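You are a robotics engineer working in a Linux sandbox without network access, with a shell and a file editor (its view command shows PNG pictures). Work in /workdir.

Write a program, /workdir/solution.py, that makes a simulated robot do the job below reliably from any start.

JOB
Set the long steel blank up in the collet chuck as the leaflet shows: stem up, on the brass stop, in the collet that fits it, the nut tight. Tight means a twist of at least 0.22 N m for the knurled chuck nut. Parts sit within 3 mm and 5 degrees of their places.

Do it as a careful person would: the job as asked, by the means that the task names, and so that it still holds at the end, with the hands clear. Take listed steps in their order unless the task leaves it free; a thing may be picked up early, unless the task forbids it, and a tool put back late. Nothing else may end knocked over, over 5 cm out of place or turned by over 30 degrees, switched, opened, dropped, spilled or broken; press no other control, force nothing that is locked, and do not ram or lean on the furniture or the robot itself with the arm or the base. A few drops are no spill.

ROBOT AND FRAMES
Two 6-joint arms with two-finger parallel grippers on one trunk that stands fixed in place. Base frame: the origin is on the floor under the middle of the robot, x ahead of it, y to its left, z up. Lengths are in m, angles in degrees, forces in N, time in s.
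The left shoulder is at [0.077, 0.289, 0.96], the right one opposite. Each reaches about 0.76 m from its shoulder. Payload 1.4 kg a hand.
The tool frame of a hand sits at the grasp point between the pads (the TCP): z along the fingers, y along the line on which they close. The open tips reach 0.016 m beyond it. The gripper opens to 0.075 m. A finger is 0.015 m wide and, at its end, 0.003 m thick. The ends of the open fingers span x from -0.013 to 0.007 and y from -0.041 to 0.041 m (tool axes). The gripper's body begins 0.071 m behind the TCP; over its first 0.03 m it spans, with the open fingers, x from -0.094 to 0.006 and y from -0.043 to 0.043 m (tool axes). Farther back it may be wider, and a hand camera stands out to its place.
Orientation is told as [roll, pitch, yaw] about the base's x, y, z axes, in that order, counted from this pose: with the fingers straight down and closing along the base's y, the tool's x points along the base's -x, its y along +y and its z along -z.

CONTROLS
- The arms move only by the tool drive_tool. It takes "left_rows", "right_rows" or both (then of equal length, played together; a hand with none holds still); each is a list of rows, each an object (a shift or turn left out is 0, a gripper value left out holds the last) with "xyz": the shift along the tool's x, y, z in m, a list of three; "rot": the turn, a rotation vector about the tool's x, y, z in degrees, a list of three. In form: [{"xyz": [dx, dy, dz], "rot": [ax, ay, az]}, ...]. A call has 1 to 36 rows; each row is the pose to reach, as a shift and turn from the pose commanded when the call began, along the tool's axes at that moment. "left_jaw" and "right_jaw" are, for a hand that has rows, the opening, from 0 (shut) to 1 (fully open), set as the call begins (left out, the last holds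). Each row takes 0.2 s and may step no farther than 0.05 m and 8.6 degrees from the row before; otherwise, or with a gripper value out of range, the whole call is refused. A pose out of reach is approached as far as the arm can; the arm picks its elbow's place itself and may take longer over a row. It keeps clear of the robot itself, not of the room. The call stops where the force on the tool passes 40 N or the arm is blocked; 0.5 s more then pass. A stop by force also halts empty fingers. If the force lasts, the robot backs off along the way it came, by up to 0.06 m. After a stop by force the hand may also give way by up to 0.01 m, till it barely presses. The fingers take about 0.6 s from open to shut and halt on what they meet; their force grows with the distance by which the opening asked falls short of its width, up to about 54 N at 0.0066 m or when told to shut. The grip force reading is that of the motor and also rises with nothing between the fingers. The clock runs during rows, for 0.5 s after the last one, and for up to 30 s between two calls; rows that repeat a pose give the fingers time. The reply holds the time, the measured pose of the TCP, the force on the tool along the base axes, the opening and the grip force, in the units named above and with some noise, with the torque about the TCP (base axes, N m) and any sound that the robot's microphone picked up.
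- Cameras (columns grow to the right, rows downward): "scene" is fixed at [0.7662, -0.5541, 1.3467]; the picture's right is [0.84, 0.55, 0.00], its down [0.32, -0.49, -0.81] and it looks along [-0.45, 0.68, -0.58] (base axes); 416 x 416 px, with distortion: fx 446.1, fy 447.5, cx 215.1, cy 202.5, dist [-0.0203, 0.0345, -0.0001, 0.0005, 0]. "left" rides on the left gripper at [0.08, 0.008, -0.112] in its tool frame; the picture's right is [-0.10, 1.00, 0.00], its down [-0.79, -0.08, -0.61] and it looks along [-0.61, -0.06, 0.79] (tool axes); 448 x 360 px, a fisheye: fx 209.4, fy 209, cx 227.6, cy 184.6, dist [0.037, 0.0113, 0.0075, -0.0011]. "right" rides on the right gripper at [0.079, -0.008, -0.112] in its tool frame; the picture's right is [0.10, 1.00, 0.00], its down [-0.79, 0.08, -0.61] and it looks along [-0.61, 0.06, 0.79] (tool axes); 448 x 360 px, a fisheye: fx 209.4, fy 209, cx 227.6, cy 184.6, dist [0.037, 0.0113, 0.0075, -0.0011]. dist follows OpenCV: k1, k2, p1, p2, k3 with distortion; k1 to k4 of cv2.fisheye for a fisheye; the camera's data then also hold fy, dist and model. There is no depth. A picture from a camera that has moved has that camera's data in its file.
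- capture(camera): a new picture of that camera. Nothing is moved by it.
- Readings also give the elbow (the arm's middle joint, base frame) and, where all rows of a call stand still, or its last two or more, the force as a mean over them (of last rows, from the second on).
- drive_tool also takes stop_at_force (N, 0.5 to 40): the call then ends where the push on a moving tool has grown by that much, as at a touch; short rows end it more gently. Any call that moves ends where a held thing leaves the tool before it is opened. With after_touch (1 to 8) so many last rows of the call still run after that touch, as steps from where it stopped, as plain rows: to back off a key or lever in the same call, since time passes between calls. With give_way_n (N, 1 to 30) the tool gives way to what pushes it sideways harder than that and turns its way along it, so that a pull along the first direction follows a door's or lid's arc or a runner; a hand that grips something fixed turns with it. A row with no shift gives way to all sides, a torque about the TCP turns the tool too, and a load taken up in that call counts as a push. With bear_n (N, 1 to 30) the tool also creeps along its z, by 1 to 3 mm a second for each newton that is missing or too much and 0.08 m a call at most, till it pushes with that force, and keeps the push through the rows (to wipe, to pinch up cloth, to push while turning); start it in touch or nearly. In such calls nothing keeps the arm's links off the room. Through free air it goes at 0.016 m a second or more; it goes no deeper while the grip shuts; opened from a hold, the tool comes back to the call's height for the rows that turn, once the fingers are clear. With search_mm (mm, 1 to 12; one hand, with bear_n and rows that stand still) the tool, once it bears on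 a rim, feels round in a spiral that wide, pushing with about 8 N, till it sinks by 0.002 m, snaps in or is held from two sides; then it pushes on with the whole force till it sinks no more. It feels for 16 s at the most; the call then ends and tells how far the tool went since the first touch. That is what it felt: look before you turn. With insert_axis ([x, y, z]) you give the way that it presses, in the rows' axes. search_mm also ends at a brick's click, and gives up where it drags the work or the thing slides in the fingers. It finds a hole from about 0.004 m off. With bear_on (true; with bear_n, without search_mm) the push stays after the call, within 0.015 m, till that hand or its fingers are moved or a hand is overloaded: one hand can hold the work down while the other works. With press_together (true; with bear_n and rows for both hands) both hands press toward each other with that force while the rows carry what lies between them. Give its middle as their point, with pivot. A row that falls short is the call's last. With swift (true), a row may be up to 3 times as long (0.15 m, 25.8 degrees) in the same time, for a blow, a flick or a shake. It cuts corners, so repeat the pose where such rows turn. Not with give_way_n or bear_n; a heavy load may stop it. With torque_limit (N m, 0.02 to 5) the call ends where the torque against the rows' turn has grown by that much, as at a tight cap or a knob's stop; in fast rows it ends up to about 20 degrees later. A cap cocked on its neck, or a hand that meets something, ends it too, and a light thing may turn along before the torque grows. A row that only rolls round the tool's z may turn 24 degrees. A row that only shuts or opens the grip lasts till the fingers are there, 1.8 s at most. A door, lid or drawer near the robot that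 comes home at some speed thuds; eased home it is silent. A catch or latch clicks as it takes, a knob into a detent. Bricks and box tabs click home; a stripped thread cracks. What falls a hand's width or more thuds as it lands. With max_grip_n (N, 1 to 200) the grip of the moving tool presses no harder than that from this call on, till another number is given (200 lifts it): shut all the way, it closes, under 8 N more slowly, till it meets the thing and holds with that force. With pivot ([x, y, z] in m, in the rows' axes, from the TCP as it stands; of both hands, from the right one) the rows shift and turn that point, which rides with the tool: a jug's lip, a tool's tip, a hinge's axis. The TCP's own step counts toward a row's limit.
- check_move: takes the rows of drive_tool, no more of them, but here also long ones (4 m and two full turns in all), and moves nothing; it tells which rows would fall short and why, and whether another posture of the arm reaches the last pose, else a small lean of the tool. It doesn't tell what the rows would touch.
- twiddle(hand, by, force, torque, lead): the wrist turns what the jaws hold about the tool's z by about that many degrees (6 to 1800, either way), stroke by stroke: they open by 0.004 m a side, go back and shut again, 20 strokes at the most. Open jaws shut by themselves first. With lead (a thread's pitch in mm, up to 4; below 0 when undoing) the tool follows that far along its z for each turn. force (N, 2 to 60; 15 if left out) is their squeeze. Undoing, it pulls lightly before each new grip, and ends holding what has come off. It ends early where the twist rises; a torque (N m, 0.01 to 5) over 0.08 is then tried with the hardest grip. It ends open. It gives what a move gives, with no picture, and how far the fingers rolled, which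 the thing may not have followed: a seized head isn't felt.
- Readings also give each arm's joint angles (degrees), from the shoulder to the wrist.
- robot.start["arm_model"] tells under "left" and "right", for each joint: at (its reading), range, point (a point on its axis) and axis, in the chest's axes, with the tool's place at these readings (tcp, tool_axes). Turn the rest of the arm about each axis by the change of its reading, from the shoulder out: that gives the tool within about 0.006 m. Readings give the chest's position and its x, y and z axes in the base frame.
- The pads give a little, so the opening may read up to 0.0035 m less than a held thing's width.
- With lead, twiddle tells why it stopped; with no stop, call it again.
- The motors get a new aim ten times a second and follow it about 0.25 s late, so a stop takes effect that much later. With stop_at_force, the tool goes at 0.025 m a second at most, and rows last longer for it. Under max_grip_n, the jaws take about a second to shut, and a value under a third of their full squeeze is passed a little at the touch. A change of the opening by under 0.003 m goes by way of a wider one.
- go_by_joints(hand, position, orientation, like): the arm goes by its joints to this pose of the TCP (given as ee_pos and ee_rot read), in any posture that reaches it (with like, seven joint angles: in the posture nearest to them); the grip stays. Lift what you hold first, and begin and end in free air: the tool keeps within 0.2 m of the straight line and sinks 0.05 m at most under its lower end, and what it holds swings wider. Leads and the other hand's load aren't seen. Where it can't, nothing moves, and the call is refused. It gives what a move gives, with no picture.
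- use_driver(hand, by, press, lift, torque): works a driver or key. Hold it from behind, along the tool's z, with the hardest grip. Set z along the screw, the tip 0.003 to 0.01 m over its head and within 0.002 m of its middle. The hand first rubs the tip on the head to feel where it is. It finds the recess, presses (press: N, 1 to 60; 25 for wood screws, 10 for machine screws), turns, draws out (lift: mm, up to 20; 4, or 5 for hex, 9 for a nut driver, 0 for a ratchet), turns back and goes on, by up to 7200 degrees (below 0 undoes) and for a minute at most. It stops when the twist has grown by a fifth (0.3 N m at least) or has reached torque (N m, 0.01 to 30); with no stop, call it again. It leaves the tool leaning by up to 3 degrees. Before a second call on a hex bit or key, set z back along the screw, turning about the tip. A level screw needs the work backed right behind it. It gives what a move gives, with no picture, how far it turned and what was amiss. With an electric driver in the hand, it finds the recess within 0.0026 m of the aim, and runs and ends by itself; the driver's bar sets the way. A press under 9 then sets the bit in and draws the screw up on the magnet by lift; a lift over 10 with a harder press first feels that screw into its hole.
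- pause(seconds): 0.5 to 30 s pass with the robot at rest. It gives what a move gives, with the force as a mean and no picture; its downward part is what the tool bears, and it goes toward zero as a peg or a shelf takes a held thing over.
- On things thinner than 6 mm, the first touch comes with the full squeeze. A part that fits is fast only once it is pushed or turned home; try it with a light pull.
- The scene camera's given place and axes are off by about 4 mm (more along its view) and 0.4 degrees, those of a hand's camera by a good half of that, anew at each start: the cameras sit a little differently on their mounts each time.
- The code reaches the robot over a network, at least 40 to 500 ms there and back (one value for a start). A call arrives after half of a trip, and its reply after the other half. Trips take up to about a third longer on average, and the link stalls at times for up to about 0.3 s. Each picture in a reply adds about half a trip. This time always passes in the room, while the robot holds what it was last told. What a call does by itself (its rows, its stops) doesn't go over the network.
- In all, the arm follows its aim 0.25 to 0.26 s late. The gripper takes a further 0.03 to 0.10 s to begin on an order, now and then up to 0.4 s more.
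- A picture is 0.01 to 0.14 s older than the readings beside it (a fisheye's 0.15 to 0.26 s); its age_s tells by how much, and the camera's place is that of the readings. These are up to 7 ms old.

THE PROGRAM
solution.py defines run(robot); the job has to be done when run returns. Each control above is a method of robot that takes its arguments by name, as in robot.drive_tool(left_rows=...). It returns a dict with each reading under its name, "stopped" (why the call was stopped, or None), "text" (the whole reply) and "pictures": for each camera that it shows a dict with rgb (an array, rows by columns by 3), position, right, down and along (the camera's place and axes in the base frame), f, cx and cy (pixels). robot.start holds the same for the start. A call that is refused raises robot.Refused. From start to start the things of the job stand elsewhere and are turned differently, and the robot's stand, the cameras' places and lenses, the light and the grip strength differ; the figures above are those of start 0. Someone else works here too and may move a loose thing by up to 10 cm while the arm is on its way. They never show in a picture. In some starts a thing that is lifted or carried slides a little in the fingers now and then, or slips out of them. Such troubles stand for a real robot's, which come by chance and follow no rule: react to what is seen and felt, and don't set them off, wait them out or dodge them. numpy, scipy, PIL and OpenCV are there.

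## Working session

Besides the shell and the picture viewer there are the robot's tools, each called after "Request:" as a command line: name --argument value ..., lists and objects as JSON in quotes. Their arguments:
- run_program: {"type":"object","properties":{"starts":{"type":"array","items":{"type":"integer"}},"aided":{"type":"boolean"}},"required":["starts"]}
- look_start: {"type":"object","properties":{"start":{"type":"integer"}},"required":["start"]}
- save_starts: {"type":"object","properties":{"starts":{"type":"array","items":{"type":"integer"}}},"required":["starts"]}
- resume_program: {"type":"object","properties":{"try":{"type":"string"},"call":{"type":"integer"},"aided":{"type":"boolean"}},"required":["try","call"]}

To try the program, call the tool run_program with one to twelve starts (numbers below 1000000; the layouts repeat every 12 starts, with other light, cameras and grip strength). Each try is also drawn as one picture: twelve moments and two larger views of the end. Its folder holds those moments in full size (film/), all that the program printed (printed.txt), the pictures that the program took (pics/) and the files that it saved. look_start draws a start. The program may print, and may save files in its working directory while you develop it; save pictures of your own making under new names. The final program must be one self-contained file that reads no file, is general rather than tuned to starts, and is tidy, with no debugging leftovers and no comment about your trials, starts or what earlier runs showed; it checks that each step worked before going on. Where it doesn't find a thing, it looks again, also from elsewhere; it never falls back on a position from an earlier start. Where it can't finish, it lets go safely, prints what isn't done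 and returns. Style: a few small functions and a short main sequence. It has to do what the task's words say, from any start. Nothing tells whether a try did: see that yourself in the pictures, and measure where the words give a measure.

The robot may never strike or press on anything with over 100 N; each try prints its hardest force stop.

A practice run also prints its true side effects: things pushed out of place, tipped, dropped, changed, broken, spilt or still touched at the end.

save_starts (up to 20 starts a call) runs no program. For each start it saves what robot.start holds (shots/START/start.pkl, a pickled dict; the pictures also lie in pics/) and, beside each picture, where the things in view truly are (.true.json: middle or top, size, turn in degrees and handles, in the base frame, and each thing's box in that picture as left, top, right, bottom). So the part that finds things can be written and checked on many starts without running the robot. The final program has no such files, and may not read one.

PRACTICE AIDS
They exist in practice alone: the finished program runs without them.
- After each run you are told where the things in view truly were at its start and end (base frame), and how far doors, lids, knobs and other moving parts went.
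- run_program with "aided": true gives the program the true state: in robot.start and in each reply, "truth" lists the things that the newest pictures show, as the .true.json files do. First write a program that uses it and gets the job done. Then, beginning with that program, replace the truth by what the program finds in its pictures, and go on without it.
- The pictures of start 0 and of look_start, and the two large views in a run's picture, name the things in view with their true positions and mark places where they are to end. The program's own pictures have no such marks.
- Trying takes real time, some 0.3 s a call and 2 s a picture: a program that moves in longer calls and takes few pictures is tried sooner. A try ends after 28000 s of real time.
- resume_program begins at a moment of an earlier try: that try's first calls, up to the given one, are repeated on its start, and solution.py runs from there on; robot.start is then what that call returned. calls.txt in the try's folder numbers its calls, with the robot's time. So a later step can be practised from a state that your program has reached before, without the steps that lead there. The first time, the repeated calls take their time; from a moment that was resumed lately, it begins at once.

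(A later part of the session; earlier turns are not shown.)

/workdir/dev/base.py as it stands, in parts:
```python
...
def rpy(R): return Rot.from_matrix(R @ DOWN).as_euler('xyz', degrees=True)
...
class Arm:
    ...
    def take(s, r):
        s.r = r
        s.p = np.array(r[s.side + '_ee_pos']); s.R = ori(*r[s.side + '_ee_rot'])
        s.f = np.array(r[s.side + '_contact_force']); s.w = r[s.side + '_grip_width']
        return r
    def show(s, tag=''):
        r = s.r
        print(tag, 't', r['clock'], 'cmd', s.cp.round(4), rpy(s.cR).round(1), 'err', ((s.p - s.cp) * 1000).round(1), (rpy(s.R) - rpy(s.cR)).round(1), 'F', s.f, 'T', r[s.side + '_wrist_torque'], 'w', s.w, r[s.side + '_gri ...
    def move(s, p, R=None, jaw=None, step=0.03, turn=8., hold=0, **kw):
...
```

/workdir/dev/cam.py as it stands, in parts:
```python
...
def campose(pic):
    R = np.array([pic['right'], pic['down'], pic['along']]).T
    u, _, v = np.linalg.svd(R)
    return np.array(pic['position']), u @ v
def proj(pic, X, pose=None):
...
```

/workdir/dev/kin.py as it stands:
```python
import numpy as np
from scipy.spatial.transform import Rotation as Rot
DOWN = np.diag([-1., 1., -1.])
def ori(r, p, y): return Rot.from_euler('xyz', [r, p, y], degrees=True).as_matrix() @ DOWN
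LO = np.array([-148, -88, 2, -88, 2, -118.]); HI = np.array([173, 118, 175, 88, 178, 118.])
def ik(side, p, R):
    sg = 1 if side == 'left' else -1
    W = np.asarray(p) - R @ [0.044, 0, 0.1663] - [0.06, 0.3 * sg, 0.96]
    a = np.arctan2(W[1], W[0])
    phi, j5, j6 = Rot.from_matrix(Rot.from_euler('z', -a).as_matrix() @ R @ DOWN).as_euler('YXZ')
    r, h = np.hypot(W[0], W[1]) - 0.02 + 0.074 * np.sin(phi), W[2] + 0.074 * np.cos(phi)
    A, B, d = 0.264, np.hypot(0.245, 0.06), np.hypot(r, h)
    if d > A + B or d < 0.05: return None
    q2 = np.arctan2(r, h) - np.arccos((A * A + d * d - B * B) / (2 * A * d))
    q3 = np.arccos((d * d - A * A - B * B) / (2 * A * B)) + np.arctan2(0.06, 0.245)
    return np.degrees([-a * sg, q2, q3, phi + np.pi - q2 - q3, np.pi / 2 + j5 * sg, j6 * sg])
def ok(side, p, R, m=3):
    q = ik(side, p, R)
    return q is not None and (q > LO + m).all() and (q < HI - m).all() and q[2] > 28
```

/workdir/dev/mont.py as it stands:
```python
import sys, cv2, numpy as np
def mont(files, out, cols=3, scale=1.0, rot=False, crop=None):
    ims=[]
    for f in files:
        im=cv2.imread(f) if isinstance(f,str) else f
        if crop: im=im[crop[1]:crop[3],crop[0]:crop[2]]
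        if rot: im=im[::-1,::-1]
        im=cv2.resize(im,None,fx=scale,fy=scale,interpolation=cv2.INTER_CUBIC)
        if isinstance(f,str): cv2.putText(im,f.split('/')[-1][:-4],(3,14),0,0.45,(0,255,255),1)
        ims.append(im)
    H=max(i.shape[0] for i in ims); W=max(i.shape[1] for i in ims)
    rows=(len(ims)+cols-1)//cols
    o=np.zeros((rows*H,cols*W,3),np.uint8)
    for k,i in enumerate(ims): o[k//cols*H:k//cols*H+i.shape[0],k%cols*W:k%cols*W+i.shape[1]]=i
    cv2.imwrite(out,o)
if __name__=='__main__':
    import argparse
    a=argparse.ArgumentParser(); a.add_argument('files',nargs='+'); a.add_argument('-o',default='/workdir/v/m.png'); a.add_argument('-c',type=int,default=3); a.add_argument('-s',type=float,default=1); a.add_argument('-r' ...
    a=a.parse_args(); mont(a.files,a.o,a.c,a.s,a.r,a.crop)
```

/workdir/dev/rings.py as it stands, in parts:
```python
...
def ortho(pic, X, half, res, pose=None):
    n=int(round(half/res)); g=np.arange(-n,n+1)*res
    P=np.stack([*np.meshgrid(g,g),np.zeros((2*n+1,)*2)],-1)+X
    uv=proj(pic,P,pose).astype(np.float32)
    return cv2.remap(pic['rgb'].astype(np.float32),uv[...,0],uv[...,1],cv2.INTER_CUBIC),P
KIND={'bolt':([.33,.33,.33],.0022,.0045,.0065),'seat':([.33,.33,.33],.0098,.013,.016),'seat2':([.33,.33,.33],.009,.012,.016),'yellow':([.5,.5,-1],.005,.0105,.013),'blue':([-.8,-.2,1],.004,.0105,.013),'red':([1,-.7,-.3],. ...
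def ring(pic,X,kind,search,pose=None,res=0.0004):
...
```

View /workdir/v/m.png

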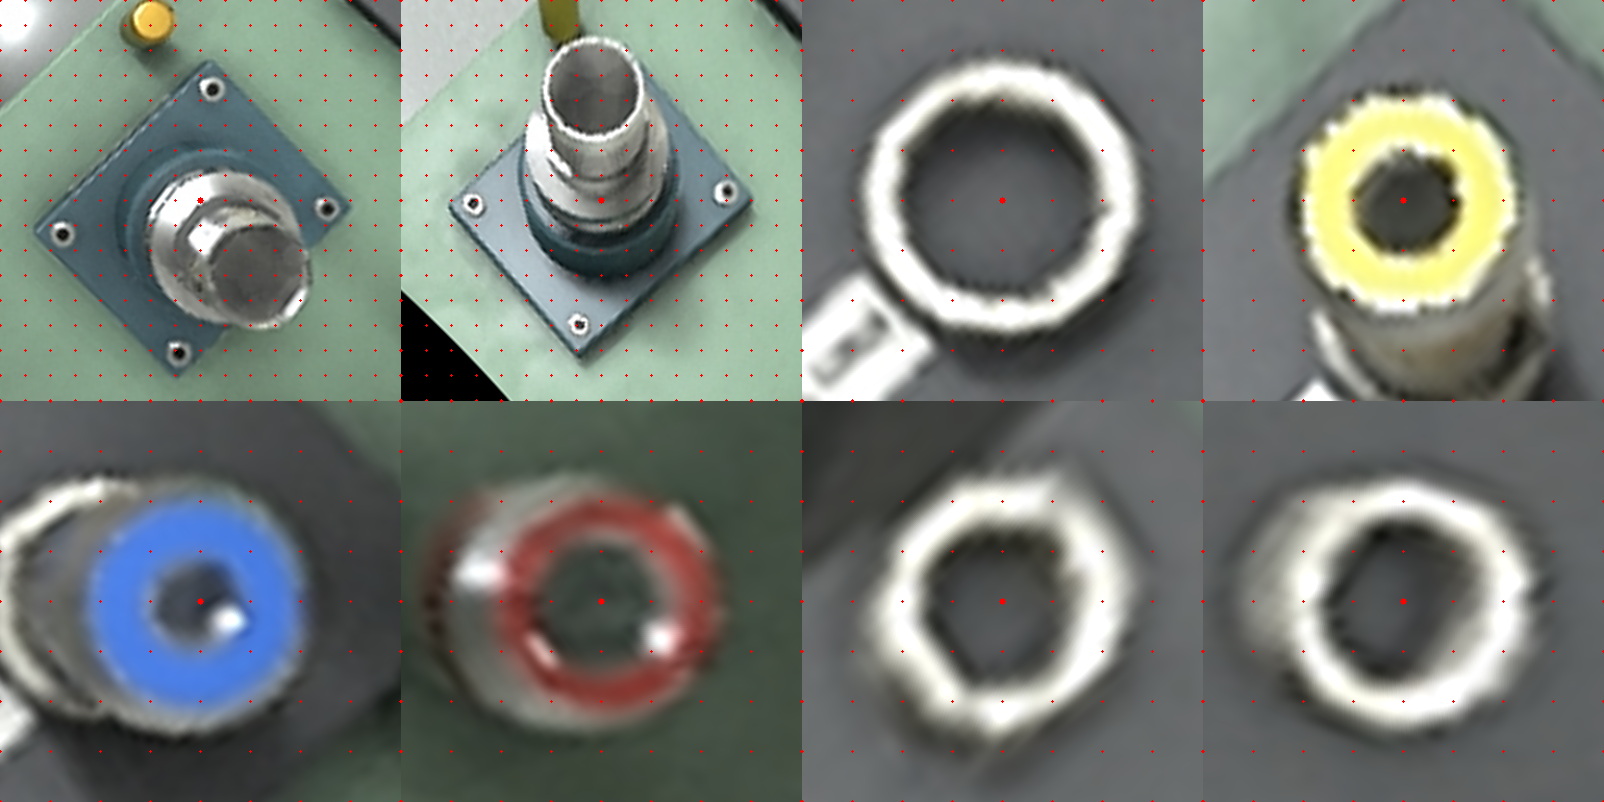

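```bash
cd /workdir/dev; cat > t6.py <<'EOF'
from rings import *
from kin import ik
from scipy.sparse import lil_matrix
KIND['bolt']=([.33,.33,.33],.0023,.0048,.0068); KIND['seat']=([.33,.33,.33],.0102,.0137,.017);KIND['seat2']=([.33,.33,.33],.0085,.0122,.016)
KIND['red']=([1,-.7,-.3],.007,.0107,.013);KIND['yellow']=([.5,.5,-1],.005,.0107,.013)
PT=np.array([[.06,.3,.96],[.08,.3,.96],[.08,.3,1.224],[.325,.3,1.284],[.325,.3,1.21],[.325,.3,1.21]]); AX=np.array([[0,0,-1],[0,1,0],[0,1,0],[0,1,0],[1,0,0],[0,0,1.]])
Q0=np.array([0,0,90,90,90,0.])
def rot(v): return cv2.Rodrigues(np.asarray(v,float))[0]
def fk(side,q,full=False):
    m=np.array([1,1,1.]) if side=='left' else np.array([1,-1,1.])
    R=np.eye(3);t=np.zeros(3);J=[]
    for p,a,d in zip(PT*m,AX*m*m[1],np.radians(q-Q0)):
        J.append((R@p+t,R@a)); r=rot(a*d); t=R@(p-r@p)+t; R=R@r
    p=R@(np.array([.281,.3,1.0437])*m)+t
    return (p,R@DOWN,J) if full else (p,R@DOWN)
def grav(side,q):
    p,R,J=fk(side,q,True)
    ms=[(1,1.4,(J[1][0]+J[2][0])/2),(2,1.0,(J[2][0]+J[3][0])/2),(3,.45,(J[3][0]+J[4][0])/2+0.05*J[4][1]*(1 if side=='left' else -1)),(4,.4,J[4][0]),(5,.6,p+R@[-.044,0,-.1])]
    return np.array([sum(np.cross(c-J[j][0],[0,0,-9.8*m])@J[j][1] for k,m,c in ms if k>=j) for j in range(6)])
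if __name__=='__main__':
 D=pickle.load(open('obs.pkl','rb')); out={}
 for run,(L,LM,obs,poses) in D.items():
  V=[]
  for l in L:
    side=list(l[1]['pictures'])[0]; pic=l[1]['pictures'][side]; p=np.array(l[2][side+'_ee_pos']);R=ori(*l[2][side+'_ee_rot']); cp,cR=campose(pic)
    V.append(dict(side=side,pic=pic,q=ik(side,p,R),mp=R.T@(cp-p),mR=R.T@cR)); V[-1]['g']=grav(side,V[-1]['q'])
  print(np.array([v['mp'] for v in V[:12]]).mean(0),np.array([v['mp'] for v in V[:12]]).std(0))
  X0=np.array([x for _,x in LM])
  def lms(x):
    X=X0.copy(); X[:5]+=x[32:47].reshape(5,3); c=x[47:52]; a=c[3]+np.arange(4)*np.pi/2
    X[5:]=np.array([.399,.003,.731])+c[:3]+(.053+c[4])*np.c_[np.cos(a),np.sin(a),0*a]; return X
  def pose(x,k):
    v=V[k]; a=x[:16] if v['side']=='left' else x[16:32]
    p,R=fk(v['side'],v['q']+np.degrees(a[:6]+v['g']*np.r_[0,a[12:16],a[15]]+x[52+6*k:58+6*k]))
    return p+R@(v['mp']+a[6:9]),R@rot(a[9:12])@v['mR']
  sa=[.04]*6+[.002]*3+[.004]*3+[.005,.005,.03,.03]
  x=np.zeros(52+6*len(V))
  for it,(search,thr,sv) in enumerate([(0.006,.62,.002),(0.004,.62,.004),(0.003,.65,.006),(0.003,.65,.006)]):
    sig=np.r_[sa,sa,[.0004,.0004,.0002]*3,[.0005,.0005,.001],[.004,.004,.002],[.01,.01,.003,.2,.003],[sv]*6*len(V)]
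    ks=np.array([o[0] for o in obs]);js=np.array([o[1] for o in obs]);uv=np.array([o[2] for o in obs])
    def res(x):
      X=lms(x); return np.concatenate([(proj(V[k]['pic'],X[js[ks==k]],pose(x,k))-uv[ks==k]).ravel() for k in range(len(V))])
    S=lil_matrix((2*len(ks)+len(x),len(x)));S[:2*len(ks),:52]=1
    for i,k in enumerate(ks): S[2*i:2*i+2,52+6*k:58+6*k]=1
    for i in range(len(x)): S[2*len(ks)+i,i]=1
    def f(z):
      r=res(z*sig).reshape(-1,2)/.25; n=(r**2).sum(1,keepdims=True)+1e-9; c=(30 if it==0 else 3)**2
      return np.r_[(r*np.sqrt(c*np.log1p(n/c)/n)).ravel(),z]
    from scipy.optimize._numdiff import approx_derivative
    z=x/sig
    for _ in range(8):
      J=approx_derivative(f,z,method='2-point',abs_step=1e-5,sparsity=S).toarray(); z=z-np.linalg.lstsq(J,f(z),rcond=None)[0]
    x=z*sig; r=res(x); print(run,it,len(obs),np.median(abs(r)),r.std())
    X=lms(x); o2=[]
    for k,v in enumerate(V):
      for j in range(9):
        Y,s,u=ring(v['pic'],X[j],LM[j][0],search,pose(x,k)); d=X[j]-pose(x,k)[0]
        if s>thr and (-d[2]/np.linalg.norm(d)>.45 or j>4): o2.append((k,j,u,s))
    obs=o2
  sd=np.sqrt(np.diag(np.linalg.inv(J.T@J)))*sig
  for a,s in((x[:16],sd[:16]),(x[16:32],sd[16:32])): print('off',np.degrees(a[:6]).round(2),np.degrees(s[:6]).round(2),'mount',a[6:9]*1e3,np.degrees(a[9:12]),'c',a[12:],s[12:])
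  print(X, x[47:52], sd[47:52]); print(np.c_[np.degrees(x[52:]).reshape(-1,6).round(2),np.bincount(ks,minlength=len(V)),np.array([v['q'] for v in V]).round(0),np.array([v['g'][3:] for v in V]).round(2)])
  out[run]=(V,[pose(x,k) for k in range(len(V))],X)
 pickle.dump(out,open('ba.pkl','wb'))
EOF
time python3 t6.py
```

```text
[ 0.0792  0.007  -0.1121] [0.0004 0.0003 0.0003]
004_start7 0 78 0.420647970577555 1.2782144686195762
004_start7 1 106 0.05430647546160827 2.621642184162314
004_start7 2 106 0.042453481046344166 0.06625594028811943
004_start7 3 108 0.044123968357183685 2.0396378799673176
off [ 0.85  1.42 -0.76  1.42  3.12 -1.32] [0.17 0.79 1.13 0.37 0.24 0.28] mount [1.6487 1.9429 0.1801] [ 0.0584  0.0475 -0.039 ] c [-0.0005 -0.0008 -0.0032  0.0029] [0.0012 0.0041 0.0113 0.0278]
off [-0.06 -0.16  0.34 -0.26  0.36  1.9 ] [0.18 0.85 1.15 0.37 0.28 0.3 ] mount [-0.6365 -0.1891 -0.8992] [-0.1593 -0.0929  0.0255] c [-0.0001  0.0014  0.0093  0.0054] [0.0013 0.0041 0.0091 0.0279]
[[ 0.2761  0.1171  0.766 ]
 [ 0.3639  0.2044  0.7661]
 [ 0.425   0.2088  0.756 ]
 [ 0.3198  0.1606  0.7371]
 [ 0.5526 -0.0472  0.7338]
 [ 0.4348  0.015   0.7316]
 [ 0.3885  0.0618  0.7316]
 [ 0.3417  0.0154  0.7316]
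 [ 0.388  -0.0314  0.7316]] [-0.0107  0.0122  0.0006 -0.0047 -0.0064] [0.0005 0.0005 0.0005 0.0029 0.0002]
[[ -0.08  -0.03  -0.05   0.     0.     0.03   6.    37.    53.    59.    67.    90.    37.     0.23   0.    -0.  ]
 [ -0.19   0.04   0.11  -0.05  -0.01  -0.08   7.    42.    42.    81.    56.    90.    42.     0.22   0.    -0.  ]
 [ -0.08  -0.07  -0.04   0.     0.06   0.06   3.    41.    55.    53.    72.    90.    -4.     0.23   0.    -0.  ]
 [ -0.35   0.13  -0.13   0.     0.26  -0.11   5.    45.    52.    60.    69.    90.   -45.     0.21  -0.    -0.  ]
 [  0.15   0.01  -0.05  -0.02  -0.04   0.1    6.    35.    45.    71.    64.    90.    80.     0.21  -0.    -0.  ]
 [ -0.19   0.04   0.23   0.12   0.21  -0.19   3.    40.    31.    97.    28.    90.     1.     0.73  -0.     0.  ]
 [  0.91  -0.26  -0.3   -0.15  -0.5    0.34   2.    41.    20.   122.    -7.    90.     0.     1.06  -0.    -0.  ]
 [ -0.04   0.31   0.08  -0.     0.07  -0.13   2.    40.    13.   138.   -21.    90.     0.     1.12  -0.    -0.  ]
 [  0.1   -0.1    0.11   0.22   0.06  -0.     6.    31.    40.    78.    51.    73.    33.     0.46   0.11   0.  ]
 [  0.01  -0.07   0.02  -0.06  -0.16   0.06   6.    27.    29.    98.    53.    90.    -3.     0.21   0.     0.  ]
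 [ -0.12   0.04  -0.01  -0.02   0.08  -0.12   7.    48.    63.    39.    78.    90.    67.     0.22   0.     0.  ]
 [ -0.09   0.02   0.01  -0.     0.05   0.01   1.    28.    56.    46.    68.    90.    -2.     0.43   0.    -0.  ]
 [ -0.1    0.01  -0.03  -0.08  -0.03  -0.02   7.    39.    57.    52.    71.    90.    39.     0.22   0.     0.  ]
 [ -0.09   0.15  -0.08  -0.07   0.06  -0.01   6.    44.    45.    76.    59.    90.    44.     0.22   0.     0.  ]
 [  0.15   0.06   0.    -0.06   0.01   0.15   5.    43.    62.    41.    78.    90.    -2.     0.22  -0.    -0.  ]
 [ -0.07   0.06   0.05   0.09   0.13   0.29   3.    46.    56.    52.    72.    90.   -44.     0.22  -0.    -0.  ]
 [  0.1    0.    -0.01   0.01   0.18  -0.03   4.    37.    48.    66.    66.    90.    82.     0.21  -0.    -0.  ]
 [ -0.07  -0.02   0.06   0.     0.01  -0.08   6.    42.    33.    93.    29.    91.     3.     0.74  -0.01   0.  ]
 [ -0.13  -0.06   0.05   0.04  -0.16  -0.26   5.    43.    23.   118.    -5.    92.     2.     1.05  -0.01  -0.  ]
 [  0.01   0.01  -0.    -0.05  -0.05  -0.28   2.    43.    15.   136.   -21.    92.     2.     1.12  -0.01  -0.  ]
 [  0.03  -0.08   0.04  -0.02   0.1   -0.11   6.    33.    43.    74.    52.    74.    35.     0.47   0.11   0.  ]
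 [  0.24   0.    -0.12  -0.05  -0.19   0.27   5.    30.    31.    95.    54.    90.    -0.     0.22   0.     0.  ]
 [ -0.08  -0.15   0.04   0.18  -0.04   0.13   5.    30.    59.    39.    71.    90.     0.     0.44  -0.    -0.  ]]
[ 0.0788  0.0078 -0.1121] [0.0003 0.0005 0.0002]
004_start0 0 62 0.27905994512586574 1.356670034795141
004_start0 1 107 0.08000233381434896 2.8682384029877848
004_start0 2 96 0.055656471371918315 0.11266207363648133
004_start0 3 94 0.05194777227201541 0.1092907564240481
off [ 0.91 -3.63  2.05 -3.56  0.59  2.94] [0.2  1.03 1.2  0.44 0.29 0.29] mount [3.682  2.203  1.7825] [ 0.176  -0.1258 -0.0843] c [0.0017 0.0042 0.0162 0.0124] [0.0016 0.0042 0.0131 0.0283]
off [-1.61  1.94 -0.49  1.5  -2.84 -3.56] [0.18 1.04 1.24 0.48 0.26 0.32] mount [-1.6475  0.3553 -0.9481] [ 0.0188 -0.0614 -0.0426] c [-0.0013 -0.0005  0.0122  0.0001] [0.0016 0.0042 0.012  0.0276]
[[ 0.2766  0.1168  0.766 ]
 [ 0.3642  0.2043  0.7661]
 [ 0.4554  0.1227  0.7559]
 [ 0.3202  0.16    0.7374]
 [ 0.5418 -0.0497  0.7347]
 [ 0.447   0.003   0.732 ]
 [ 0.4006  0.0609  0.732 ]
 [ 0.3428  0.0145  0.732 ]
 [ 0.3892 -0.0433  0.732 ]] [-0.0041  0.0058  0.001  -0.1096 -0.0006] [0.0004 0.0004 0.0005 0.0028 0.0002]
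[[ -0.23   0.05   0.06  -0.07   0.01   0.08   5.    37.    53.    60.    67.    90.    37.     0.22  -0.    -0.  ]
 [  0.12   0.22  -0.14  -0.15   0.12   0.04   4.    42.    42.    82.    56.    90.    42.     0.22  -0.    -0.  ]
 [  0.13   0.02   0.15  -0.04  -0.22   0.18   4.    41.    56.    52.    72.    90.    -4.     0.23  -0.     0.  ]
 [  0.32   0.17   0.1   -0.04  -0.11   0.25   4.    44.    52.    60.    69.    90.   -45.     0.22  -0.     0.  ]
 [ -0.12   0.01   0.06   0.02  -0.02  -0.18   6.    35.    45.    71.    64.    90.    80.     0.22  -0.    -0.  ]
 [  0.02  -0.17  -0.3    0.08   0.16  -0.15   3.    40.    31.    97.    28.    90.     0.     0.73  -0.     0.  ]
 [  0.     0.     0.    -0.    -0.    -0.     0.    40.    20.   122.    -7.    90.     1.     1.06  -0.    -0.  ]
 [  0.     0.    -0.    -0.     0.     0.     0.    40.    14.   139.   -22.    90.     0.     1.12  -0.     0.  ]
 [ -0.1   -0.15  -0.19  -0.04   0.26  -0.32   4.    31.    40.    78.    51.    73.    33.     0.45   0.11   0.  ]
 [  0.18  -0.26  -0.22   0.24  -0.2    0.17   6.    27.    29.    98.    53.    90.    -3.     0.22   0.     0.  ]
 [ -0.14   0.23   0.25  -0.17  -0.13   0.17   5.    48.    63.    38.    79.    90.    67.     0.22   0.    -0.  ]
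 [ -0.16  -0.22   0.27   0.1    0.14  -0.17   4.    28.    55.    48.    67.    90.    -1.     0.44  -0.    -0.  ]
 [ -0.07  -0.    -0.08   0.03   0.07  -0.05   7.    39.    57.    52.    71.    90.    39.     0.22   0.    -0.  ]
 [ -0.12  -0.06   0.01   0.13   0.25  -0.15   4.    44.    46.    76.    59.    90.    44.     0.21   0.    -0.  ]
 [  0.02   0.04  -0.01  -0.04   0.12   0.01   5.    43.    62.    40.    78.    90.    -2.     0.22   0.     0.  ]
 [ -0.23   0.03   0.05   0.04   0.19   0.04   5.    46.    56.    52.    72.    90.   -44.     0.22   0.     0.  ]
 [  0.07  -0.04   0.02   0.06   0.07  -0.08   4.    37.    48.    66.    66.    90.    82.     0.21   0.    -0.  ]
 [ -0.35   0.02  -0.01  -0.18  -0.24  -0.27   6.    42.    33.    93.    29.    91.     3.     0.74  -0.01   0.  ]
 [  0.54   0.19   0.21   0.1   -0.29   0.19   1.    43.    23.   118.    -6.    92.     2.     1.06  -0.01   0.  ]
 [  0.     0.     0.     0.     0.     0.     0.    43.    16.   136.   -21.    92.     2.     1.12  -0.01  -0.  ]
 [  0.13  -0.06   0.     0.1   -0.05  -0.04   5.    33.    43.    74.    52.    73.    35.     0.47   0.11   0.  ]
 [ -0.     0.    -0.17  -0.22  -0.08   0.03   5.    30.    31.    95.    54.    90.    -0.     0.21   0.     0.  ]
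 [ -0.02  -0.08  -0.04   0.01  -0.11   0.23   7.    30.    60.    39.    71.    90.     0.     0.45  -0.     0.  ]]
real	0m16.435s
user	0m23.504s
sys	0m0.059s
```

```bash
cd /workdir; (cat dev/base.py; tail -n +5 dev/kin.py) > solution.py; cat >> solution.py <<'EOF'
OUT = open('out.txt', 'w')
def print(*a): OUT.write(' '.join(map(str, a)) + '\n'); OUT.flush()
def run(robot):
    L = Arm(robot, 'left'); Rr = Arm(robot, 'right')
    Rr.move([0.22, -0.42, 1.0], ori(0,0,0))
    R = ori(0, 0, -30)
    def servo(T, n, hold=0):
        for k in range(n):
            L.move(L.cp + T - L.p, R @ L.R.T @ L.cR, hold=hold)
            print('     ->', ((L.p - T) * 1000).round(1), (rpy(L.R) - rpy(R)).round(1))
    T = np.array([0.39, 0.10, 0.83])
    L.move(T, R, jaw=0.)
    L.take(robot.pause(seconds=1)); L.show('pause')
    L.take(robot.pause(seconds=3)); L.show('pause')
    print('servo'); servo(T, 5)
    print('steps x')
    for k in range(5): L.move(L.cp + [0.0007, 0, 0])
    for k in range(6): L.move(L.cp - [0.0007, 0, 0])
    print('down')
    for k in range(6): L.move(L.cp - [0, 0, 0.008])
    print('touch')
    r = L.move(L.cp - [0, 0, 0.07], step=0.003, stop_at_force=6); print(r['text'][:100])
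    L.cp = L.p.copy()
    L.take(robot.pause(seconds=1)); L.show('pause')
    for k in range(4): L.move(L.cp - [0, 0, 0.002], hold=2)
    for k in range(6): L.move(L.cp + [0, 0, 0.003], hold=2)
    r = L.move(L.cp, hold=10, bear_n=4); print(r['text'])
    L.cp = L.p.copy()
    L.move(L.cp + [0, 0, 0.05])
EOF
```

```text
(no output)
```

Request:
run_program --starts '[7]' --aided true

```text
start 7: the program ran to its end; ended at 57 s after 40 calls; force stops 0; side effects: none; picture: runs/005_start7/film.png
truly, at the start (base frame, m): depth stop middle [0.373, -0.068, 0.735], turned -21.0 degrees; red-ringed collet middle [0.425, 0.209, 0.738], turned -24.0 degrees; long steel blank middle [0.599, -0.009, 0.772], turned -50.0 degrees; knurled chuck nut middle [0.473, 0.155, 0.733], turned -70.0 degrees; blue-ringed collet middle [0.364, 0.204, 0.748], turned -45.0 degrees; yellow-ringed collet middle [0.276, 0.117, 0.748], turned -45.0 degrees; collet board middle [0.32, 0.161, 0.729], turned -45.0 degrees; collet chuck leaflet middle [0.609, 0.198, 0.867], turned -46.0 degrees; chuck parts board middle [0.548, -0.052, 0.732], turned -50.0 degrees; round nozzle middle [0.574, -0.185, 0.746], turned -45.0 degrees; coolant valve fitting middle [0.634, -0.125, 0.759], turned -45.0 degrees; two-way branch middle [0.625, -0.236, 0.752], turned -45.0 degrees; hose board middle [0.631, -0.179, 0.73], turned -45.0 degrees; short hose piece middle [0.689, -0.173, 0.751], turned -45.0 degrees
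truly, at the end (base frame, m): depth stop middle [0.373, -0.068, 0.735], turned -21.0 degrees; red-ringed collet middle [0.425, 0.209, 0.738], turned -24.0 degrees; long steel blank middle [0.599, -0.009, 0.772], turned -50.0 degrees; knurled chuck nut middle [0.473, 0.155, 0.733], turned -70.0 degrees; collet board middle [0.32, 0.161, 0.729], turned -45.0 degrees; blue-ringed collet middle [0.364, 0.204, 0.748], turned -45.0 degrees; yellow-ringed collet middle [0.276, 0.117, 0.748], turned -45.0 degrees; chuck parts board middle [0.548, -0.052, 0.732], turned -50.0 degrees; collet chuck leaflet middle [0.609, 0.198, 0.867], turned -46.0 degrees; coolant valve fitting middle [0.634, -0.125, 0.759], turned -45.0 degrees; round nozzle middle [0.574, -0.185, 0.746], turned -45.0 degrees; hose board middle [0.631, -0.179, 0.73], turned -45.0 degrees; short hose piece middle [0.689, -0.173, 0.751], turned -45.0 degrees; two-way branch middle [0.625, -0.236, 0.752], turned -45.0 degrees
```

```bash
cd /workdir; cat runs/005*/out.txt | sed -e 's/cmd \[[^]]*\] \[[^]]*\]//' -e 's/ w [0-9.]* [0-9.]*//' | tr -s ' ' | grep -v '^right_\|^chest'
```

```text
 t 2.8 err [-3.9 0.5 0.3] [-0.5 0. -0.2] F [-1.6 1.2 -1.6] T [-0.05, 0.0, -0.04] [-30.6, -8.7, 0.0, 108.0, 80.4, 90.4, -30.4] None
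 t 5.2 err [-1. -2.8 -1.5] [-0. -0.1 0.3] F [-3.9 3.2 0.3] T [0.02, 0.04, 0.0] [31.4, 41.3, 0.0, 83.2, 55.4, 90.0, 1.7] None
pause t 7.0 err [-1. -2.9 -1.4] [-0. -0.1 0.3] F [-2.9 1.2 0.5] T [0.01, 0.0, -0.02] [31.4, 41.3, 0.0, 83.2, 55.3, 90.0, 1.7] None
pause t 10.7 err [-0.9 -2.9 -1.4] [-0. -0.1 0.3] F [-1.3 0.8 -1.2] T [-0.03, 0.0, -0.01] [31.4, 41.3, 0.0, 83.2, 55.3, 90.0, 1.7] None
servo
 t 11.7 err [ 0.6 -1.9 -2.3] [ 0. -0.3 0.2] F [ 2.3 -1.6 -0.8] T [0.0, 0.02, 0.03] [30.9, 41.2, 0.0, 83.2, 55.4, 90.0, 0.8] None
 -> [ 1.5 1. -0.9] [ 0. -0.2 -0.1]
 t 12.6 err [-0.2 -1. -0.4] [0. 0.1 0. ] F [-2. 0.8 -0.8] T [-0.02, -0.01, -0.01] [31.1, 41.1, 0.0, 82.8, 56.4, 90.0, 0.8] None
 -> [-0.8 0.9 1.9] [ 0. 0.4 -0.2]
 t 13.6 err [-0.8 -0.8 -1.2] [ 0. -0.2 -0.3] F [ 2.6 -2.1 -0.5] T [0.01, 0.02, 0.0] [31.1, 40.8, 0.0, 83.9, 55.1, 90.0, 0.8] None
 -> [-0.6 0.2 -0.8] [ 0. -0.3 -0.3]
 t 14.6 err [-0.6 -0.3 -0.3] [-0. -0.4 -0.2] F [0.2 0.6 0.3] T [0.0, 0.04, -0.03] [31.0, 40.8, 0.0, 83.4, 55.5, 90.0, 1.1] None
 -> [0.2 0.5 0.9] [ 0. -0.2 0.1]
 t 15.6 err [ 0.5 -0.8 0.2] [-0. -0.1 -0.2] F [-2.3 2.1 0.1] T [-0.03, 0.0, -0.02] [31.1, 41.7, 0.0, 82.2, 56.4, 90.0, 1.1] None
 -> [ 1.1 -0.5 0.5] [ 0. 0.3 -0. ]
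steps x
 t 16.6 err [-0.1 -0.7 -0.5] [-0. 0. -0.2] F [-2.4 1.8 -0.8] T [-0.02, -0.03, -0.02] [31.1, 41.8, 0.0, 82.1, 56.4, 90.0, 1.1] None
 t 17.7 err [-0.5 -0.8 -0.1] [-0. -0.1 -0.2] F [-3. 1.6 -0.3] T [0.0, -0.02, 0.0] [31.0, 41.8, 0.0, 82.0, 56.6, 90.0, 1.1] None
 t 18.6 err [ 0.2 -0.1 0.5] [-0. -0.1 -0. ] F [-2.4 0.7 0.2] T [-0.03, 0.06, -0.03] [30.9, 41.9, 0.0, 81.7, 56.7, 90.0, 1.0] None
 t 19.6 err [-0.5 -0.1 0.5] [-0. -0.1 -0. ] F [-2.3 1.5 0. ] T [0.01, -0.02, 0.06] [30.9, 41.9, 0.0, 81.7, 56.7, 90.0, 1.0] None
 t 20.6 err [-0.1 -0.1 0.7] [-0. -0.1 -0. ] F [ 2.8 -2.1 -0.5] T [-0.07, 0.04, 0.02] [30.8, 42.1, 0.0, 81.3, 56.9, 90.0, 1.0] None
 t 21.6 err [-0.3 -0.5 0.6] [-0. 0. -0.1] F [ 0.9 -0.2 -0.6] T [0.03, 0.02, 0.04] [30.9, 42.1, 0.0, 81.4, 56.9, 90.0, 1.0] None
 t 22.6 err [-1. 0.5 -0.1] [-0. 0.2 -0.1] F [ 2.6 -2.1 -0.3] T [0.01, -0.02, -0.03] [30.9, 42.0, 0.0, 81.7, 56.9, 90.0, 1.0] None
 t 23.5 err [-0.4 0.6 -0.2] [-0. 0.3 -0.1] F [ 1.7 -1.7 0.6] T [0.01, 0.02, -0.01] [30.9, 42.0, 0.0, 81.7, 56.9, 90.0, 1.0] None
 t 24.6 err [-0.6 -0. -0.5] [-0. 0.3 -0.1] F [ 1.8 -2.3 0. ] T [0.01, 0.04, 0.01] [31.0, 41.9, 0.0, 81.9, 56.8, 90.0, 1.1] None
 t 25.6 err [-0.3 0.3 0. ] [-0. 0.3 -0.1] F [ 2.5 -1.1 -0.7] T [-0.01, 0.05, -0.02] [31.0, 41.8, 0.0, 82.1, 56.8, 90.0, 1.1] None
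 t 26.6 err [0.2 0.7 0.6] [-0. 0.3 -0.1] F [ 2.8 -1.9 -0.5] T [-0.01, 0.04, 0.03] [31.0, 41.6, 0.0, 82.2, 56.8, 90.0, 1.1] None
down
 t 27.6 err [ 0.2 -0.1 2.2] [-0. 0. -0.1] F [-0.3 0.8 1. ] T [0.01, 0.02, 0.01] [31.0, 42.0, 0.0, 83.1, 55.3, 90.0, 1.1] None
 t 28.6 err [-1.3 0.7 1.9] [-0. 0.1 -0.1] F [ 0.4 -0.1 1.4] T [0.01, 0.04, 0.01] [31.1, 42.4, 0.0, 84.5, 53.6, 90.0, 1.1] None
 t 29.6 err [-0.8 0.4 2.2] [-0. 0. -0.2] F [-0.1 0.2 1.2] T [-0.01, 0.04, -0.01] [31.1, 43.2, 0.0, 84.9, 52.3, 90.0, 1.1] None
 t 30.5 err [-0.7 -0.4 0.7] [-0. 0.2 -0.2] F [-4.1 2.1 1. ] T [-0.01, 0.02, -0.02] [31.2, 44.4, 0.0, 85.2, 51.0, 90.0, 1.2] None
 t 31.5 err [-0.3 -0.5 0.8] [-0. 0. -0.1] F [ 0.4 -0.1 1.3] T [0.03, 0.0, -0.04] [31.1, 45.1, 0.0, 85.9, 49.5, 90.0, 1.2] None
 t 32.5 err [-0.3 0.3 1. ] [-0. 0.1 -0.1] F [0.5 0.6 1.2] T [0.0, 0.0, 0.01] [31.1, 45.9, 0.0, 86.3, 48.2, 90.0, 1.2] None
touch
 t 37.1 err [ 0.3 -0.1 22.9] [-0. 0.1 -0. ] F [ 0.9 -0.9 1.3] T [0.06, 0.01, 0.02] [31.0, 51.9, 0.0, 87.7, 40.9, 90.0, 1.2] stopped in row 19 (left hand): the force on the tool changed by as much as was asked; the commanded pose now lies on the row's line, as far along as the tool got
clock: 37.1
left_ee_pos: [0.3902, 0.1002, 0.7352]
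left_ee_rot: [0.0, 0.5, -29.8]
left_contact_force:
pause t 38.8 err [0. 0. 0.] [-0. 0.1 -0. ] F [ 0.7 -0.3 1.2] T [-0.03, 0.0, 0.03] [31.0, 51.9, 0.0, 87.7, 40.9, 90.0, 1.2] None
 t 40.2 err [0. 0. 1.5] [-0. 0.1 -0. ] F [-0.6 -0.1 4.7] T [0.01, -0.03, -0.03] [31.0, 52.0, 0.0, 87.7, 40.8, 90.0, 1.2] None
 t 41.5 err [-0.4 -0.5 3.3] [-0. 0.1 -0.1] F [ 3.2 -1.4 7.7] T [-0.01, -0.02, -0.04] [31.1, 52.0, 0.0, 87.8, 40.7, 90.0, 1.2] None
 t 42.9 err [-0.2 0.2 4.7] [-0. 0.2 -0. ] F [0.1 0.3 9.6] T [-0.05, -0.08, 0.0] [31.0, 52.1, 0.0, 87.7, 40.8, 90.0, 1.2] None
 t 44.2 err [-0.4 0.3 6.2] [-0. 0.2 -0. ] F [-1.8 0.5 13.6] T [-0.02, -0.09, -0.02] [31.0, 52.2, 0.0, 87.7, 40.8, 90.0, 1.2] None
 t 45.6 err [0. 0.7 3.9] [-0. 0.1 0.1] F [ 1.9 -2.7 8.7] T [0.02, -0.03, 0.0] [30.9, 52.0, 0.0, 87.9, 40.7, 90.0, 1.2] None
 t 47.0 err [ 0. -0.2 1.3] [-0. 0.1 -0. ] F [-1.2 1.2 3.7] T [-0.03, -0.04, 0.0] [31.1, 51.9, 0.0, 87.8, 40.8, 90.0, 1.2] None
 t 48.5 err [-0.1 0.8 -0.5] [-0. 0.1 -0. ] F [ 1.6 -0.8 -1.2] T [-0.01, -0.01, -0.02] [31.0, 51.7, 0.0, 87.9, 40.9, 90.0, 1.2] None
 t 49.8 err [-0.4 0.7 -1.9] [-0. 0.1 -0. ] F [ 1.5 0. -0.9] T [0.04, -0.01, 0.03] [31.0, 51.5, 0.0, 87.9, 41.1, 90.0, 1.2] None
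 t 51.2 err [-0.3 0.4 -1.9] [-0. 0.1 -0. ] F [ 1.4 -0.3 -1.6] T [0.0, 0.0, 0.05] [31.0, 51.1, 0.0, 87.9, 41.5, 90.0, 1.2] None
 t 52.6 err [-0.6 -0.4 -2.4] [-0. 0.2 -0.1] F [-0.5 0.3 -1.4] T [-0.01, 0.01, 0.02] [31.1, 50.9, 0.0, 87.6, 42.1, 90.0, 1.2] None
 t 55.6 err [ 0. -0.4 -10.6] [-0. 0.1 -0.1] F [-2. 2.1 6.6] T [-0.03, -0.07, -0.01] [31.1, 52.0, 0.0, 87.7, 40.8, 90.0, 1.2] None
clock: 55.6
left_ee_pos: [0.3902, 0.0998, 0.7346]
left_ee_rot: [0.0, 0.5, -29.9]
left_contact_force: [-2.0, 2.1, 6.6]
left_mean force: [-2.12, 1.23, 3.69]
left_wrist_torque: [-0.03, -0.07, -0.01]
left_grip_width: 0.0
left_grip_force: 44.9
left_joint angles: [31.1, 52.0, 0.0, 87.7, 40.8, 90.0, 1.2]
left_elbow: [0.2593, 0.1831, 1.1218]
left joints allow a turn about the tool's z of: [120.0, -120.0]
 t 56.8 err [ 2.4 -0.2 -4.8] [-0. 0.2 -0. ] F [-0.1 -0.7 -1.1] T [0.0, -0.02, 0.02] [30.9, 47.0, 0.0, 85.3, 48.3, 90.0, 1.1] None
```

Request:
save_starts --starts '[12,13,14,15,16,17,18,19,20,21,22,23,24,25,26,27,28,29,30,31]'

```text
shots/12: start.pkl, pics/000_scene.true.json, pics/000_right.true.json, pics/000_left.true.json
shots/13: start.pkl, pics/000_scene.true.json, pics/000_right.true.json, pics/000_left.true.json
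shots/14: start.pkl, pics/000_scene.true.json, pics/000_right.true.json, pics/000_left.true.json
shots/15: start.pkl, pics/000_scene.true.json, pics/000_right.true.json, pics/000_left.true.json
shots/16: start.pkl, pics/000_scene.true.json, pics/000_right.true.json, pics/000_left.true.json
shots/17: start.pkl, pics/000_scene.true.json, pics/000_right.true.json, pics/000_left.true.json
shots/18: start.pkl, pics/000_scene.true.json, pics/000_right.true.json, pics/000_left.true.json
shots/19: start.pkl, pics/000_scene.true.json, pics/000_right.true.json, pics/000_left.true.json
shots/20: start.pkl, pics/000_scene.true.json, pics/000_right.true.json, pics/000_left.true.json
shots/21: start.pkl, pics/000_scene.true.json, pics/000_right.true.json, pics/000_left.true.json
shots/22: start.pkl, pics/000_scene.true.json, pics/000_right.true.json, pics/000_left.true.json
shots/23: start.pkl, pics/000_scene.true.json, pics/000_right.true.json, pics/000_left.true.json
shots/24: start.pkl, pics/000_scene.true.json, pics/000_right.true.json, pics/000_left.true.json
shots/25: start.pkl, pics/000_scene.true.json, pics/000_right.true.json, pics/000_left.true.json
shots/26: start.pkl, pics/000_scene.true.json, pics/000_right.true.json, pics/000_left.true.json
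shots/27: start.pkl, pics/000_scene.true.json, pics/000_right.true.json, pics/000_left.true.json
shots/28: start.pkl, pics/000_scene.true.json, pics/000_right.true.json, pics/000_left.true.json
shots/29: start.pkl, pics/000_scene.true.json, pics/000_right.true.json, pics/000_left.true.json
shots/30: start.pkl, pics/000_scene.true.json, pics/000_right.true.json, pics/000_left.true.json
shots/31: start.pkl, pics/000_scene.true.json, pics/000_right.true.json, pics/000_left.true.json
```

Request:
save_starts --starts '[32,33,34,35,36,37,38,39,40,41,42,43,44,45,46,47]'

```text
shots/32: start.pkl, pics/000_scene.true.json, pics/000_right.true.json, pics/000_left.true.json
shots/33: start.pkl, pics/000_scene.true.json, pics/000_right.true.json, pics/000_left.true.json
shots/34: start.pkl, pics/000_scene.true.json, pics/000_right.true.json, pics/000_left.true.json
shots/35: start.pkl, pics/000_scene.true.json, pics/000_right.true.json, pics/000_left.true.json
shots/36: start.pkl, pics/000_scene.true.json, pics/000_right.true.json, pics/000_left.true.json
shots/37: start.pkl, pics/000_scene.true.json, pics/000_right.true.json, pics/000_left.true.json
shots/38: start.pkl, pics/000_scene.true.json, pics/000_right.true.json, pics/000_left.true.json
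shots/39: start.pkl, pics/000_scene.true.json, pics/000_right.true.json, pics/000_left.true.json
shots/40: start.pkl, pics/000_scene.true.json, pics/000_right.true.json, pics/000_left.true.json
shots/41: start.pkl, pics/000_scene.true.json, pics/000_right.true.json, pics/000_left.true.json
shots/42: start.pkl, pics/000_scene.true.json, pics/000_right.true.json, pics/000_left.true.json
shots/43: start.pkl, pics/000_scene.true.json, pics/000_right.true.json, pics/000_left.true.json
shots/44: start.pkl, pics/000_scene.true.json, pics/000_right.true.json, pics/000_left.true.json
shots/45: start.pkl, pics/000_scene.true.json, pics/000_right.true.json, pics/000_left.true.json
shots/46: start.pkl, pics/000_scene.true.json, pics/000_right.true.json, pics/000_left.true.json
shots/47: start.pkl, pics/000_scene.true.json, pics/000_right.true.json, pics/000_left.true.json
```

```bash
cd /workdir/dev; cat > t7.py <<'EOF'
from rings import *
import json
ims=[]; M={'left':[],'right':[]}; mp={'left':[],'right':[]}
def norm(rgb):
    f=rgb.astype(np.float32); b=cv2.blur(f,(5,5))+4
    g=np.log(b[...,1]**2/(b[...,0]*b[...,2])); m=(g>0.25)&(b[...,1]>35)
    return f*(np.array([90,115,92])/np.median(f[m],0)), np.median(f[m],0), np.median(g[m])
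for i in range(48):
    s=pickle.load(open(f'/workdir/shots/{i}/start.pkl','rb'))
    for c in ['scene','left','right']:
        pic=dict(s['pictures'][c]); pic['rgb'],med,g=norm(pic['rgb'])
        if c=='left' and i%4==0: print(i,c,med,g)
        if c!='scene':
            M[c].append(pic['rgb']); p=np.array(s[c+'_ee_pos']);R=ori(*s[c+'_ee_rot']);cp,cR=campose(pic); mp[c].append(np.r_[R.T@(cp-p)*1e3,Rot.from_matrix(R.T@cR).as_rotvec(degrees=True),pic['f'],pic['cx'],pic['cy']])
        if 14<=i<24: ims.append(np.clip(ortho(pic,np.array([.5,.1,.73]),.35,.0025)[0],0,255).astype(np.uint8)[::-1,:,::-1])
    if i>=12:
        a,b=[{t['name']:t['centre'] for t in json.load(open(f'/workdir/shots/{j}/pics/000_scene.true.json'))['things']} for j in (i,i%12)]
        if any(np.abs(np.subtract(a[n],b[n])).max()>.002 for n in a if n in b): print('differs',i)
mont(ims,'/workdir/v/m.png',6)
for c in mp: print(np.mean(mp[c],0),np.std(mp[c],0))
mont([np.clip(np.mean(M[c],0)*1.5,0,255).astype(np.uint8)[...,::-1] for c in M],'/workdir/v/m2.png',2,1.5)
EOF
python3 t7.py
```

```text
0 left [79. 92. 79.] 0.29358995
4 left [75. 92. 81.] 0.31010154
8 left [80. 89. 73.] 0.29914978
12 left [ 99. 114.  96.] 0.29774648
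16 left [80. 97. 83.] 0.32156953
20 left [107. 124. 108.] 0.27040768
24 left [78. 93. 80.] 0.3223927
28 left [78. 88. 69.] 0.3335916
32 left [77. 95. 82.] 0.3494075
36 left [ 88. 104.  87.] 0.34189528
40 left [76. 93. 82.] 0.31203768
44 left [ 99.5 118.  107. ] 0.2653563
[  79.4916    7.8459 -112.1642  -28.4097  -31.3779   91.7747  209.4     227.6     184.6   ] [0.5717 0.5603 0.1512 0.0619 0.0524 0.052  0.     0.     0.    ]
[  79.5518   -7.6845 -111.745   -30.5425  -27.7394   81.1092  209.4     227.6     184.6   ] [0.8326 0.7747 0.1493 0.0633 0.0602 0.0614 0.     0.     0.    ]
```

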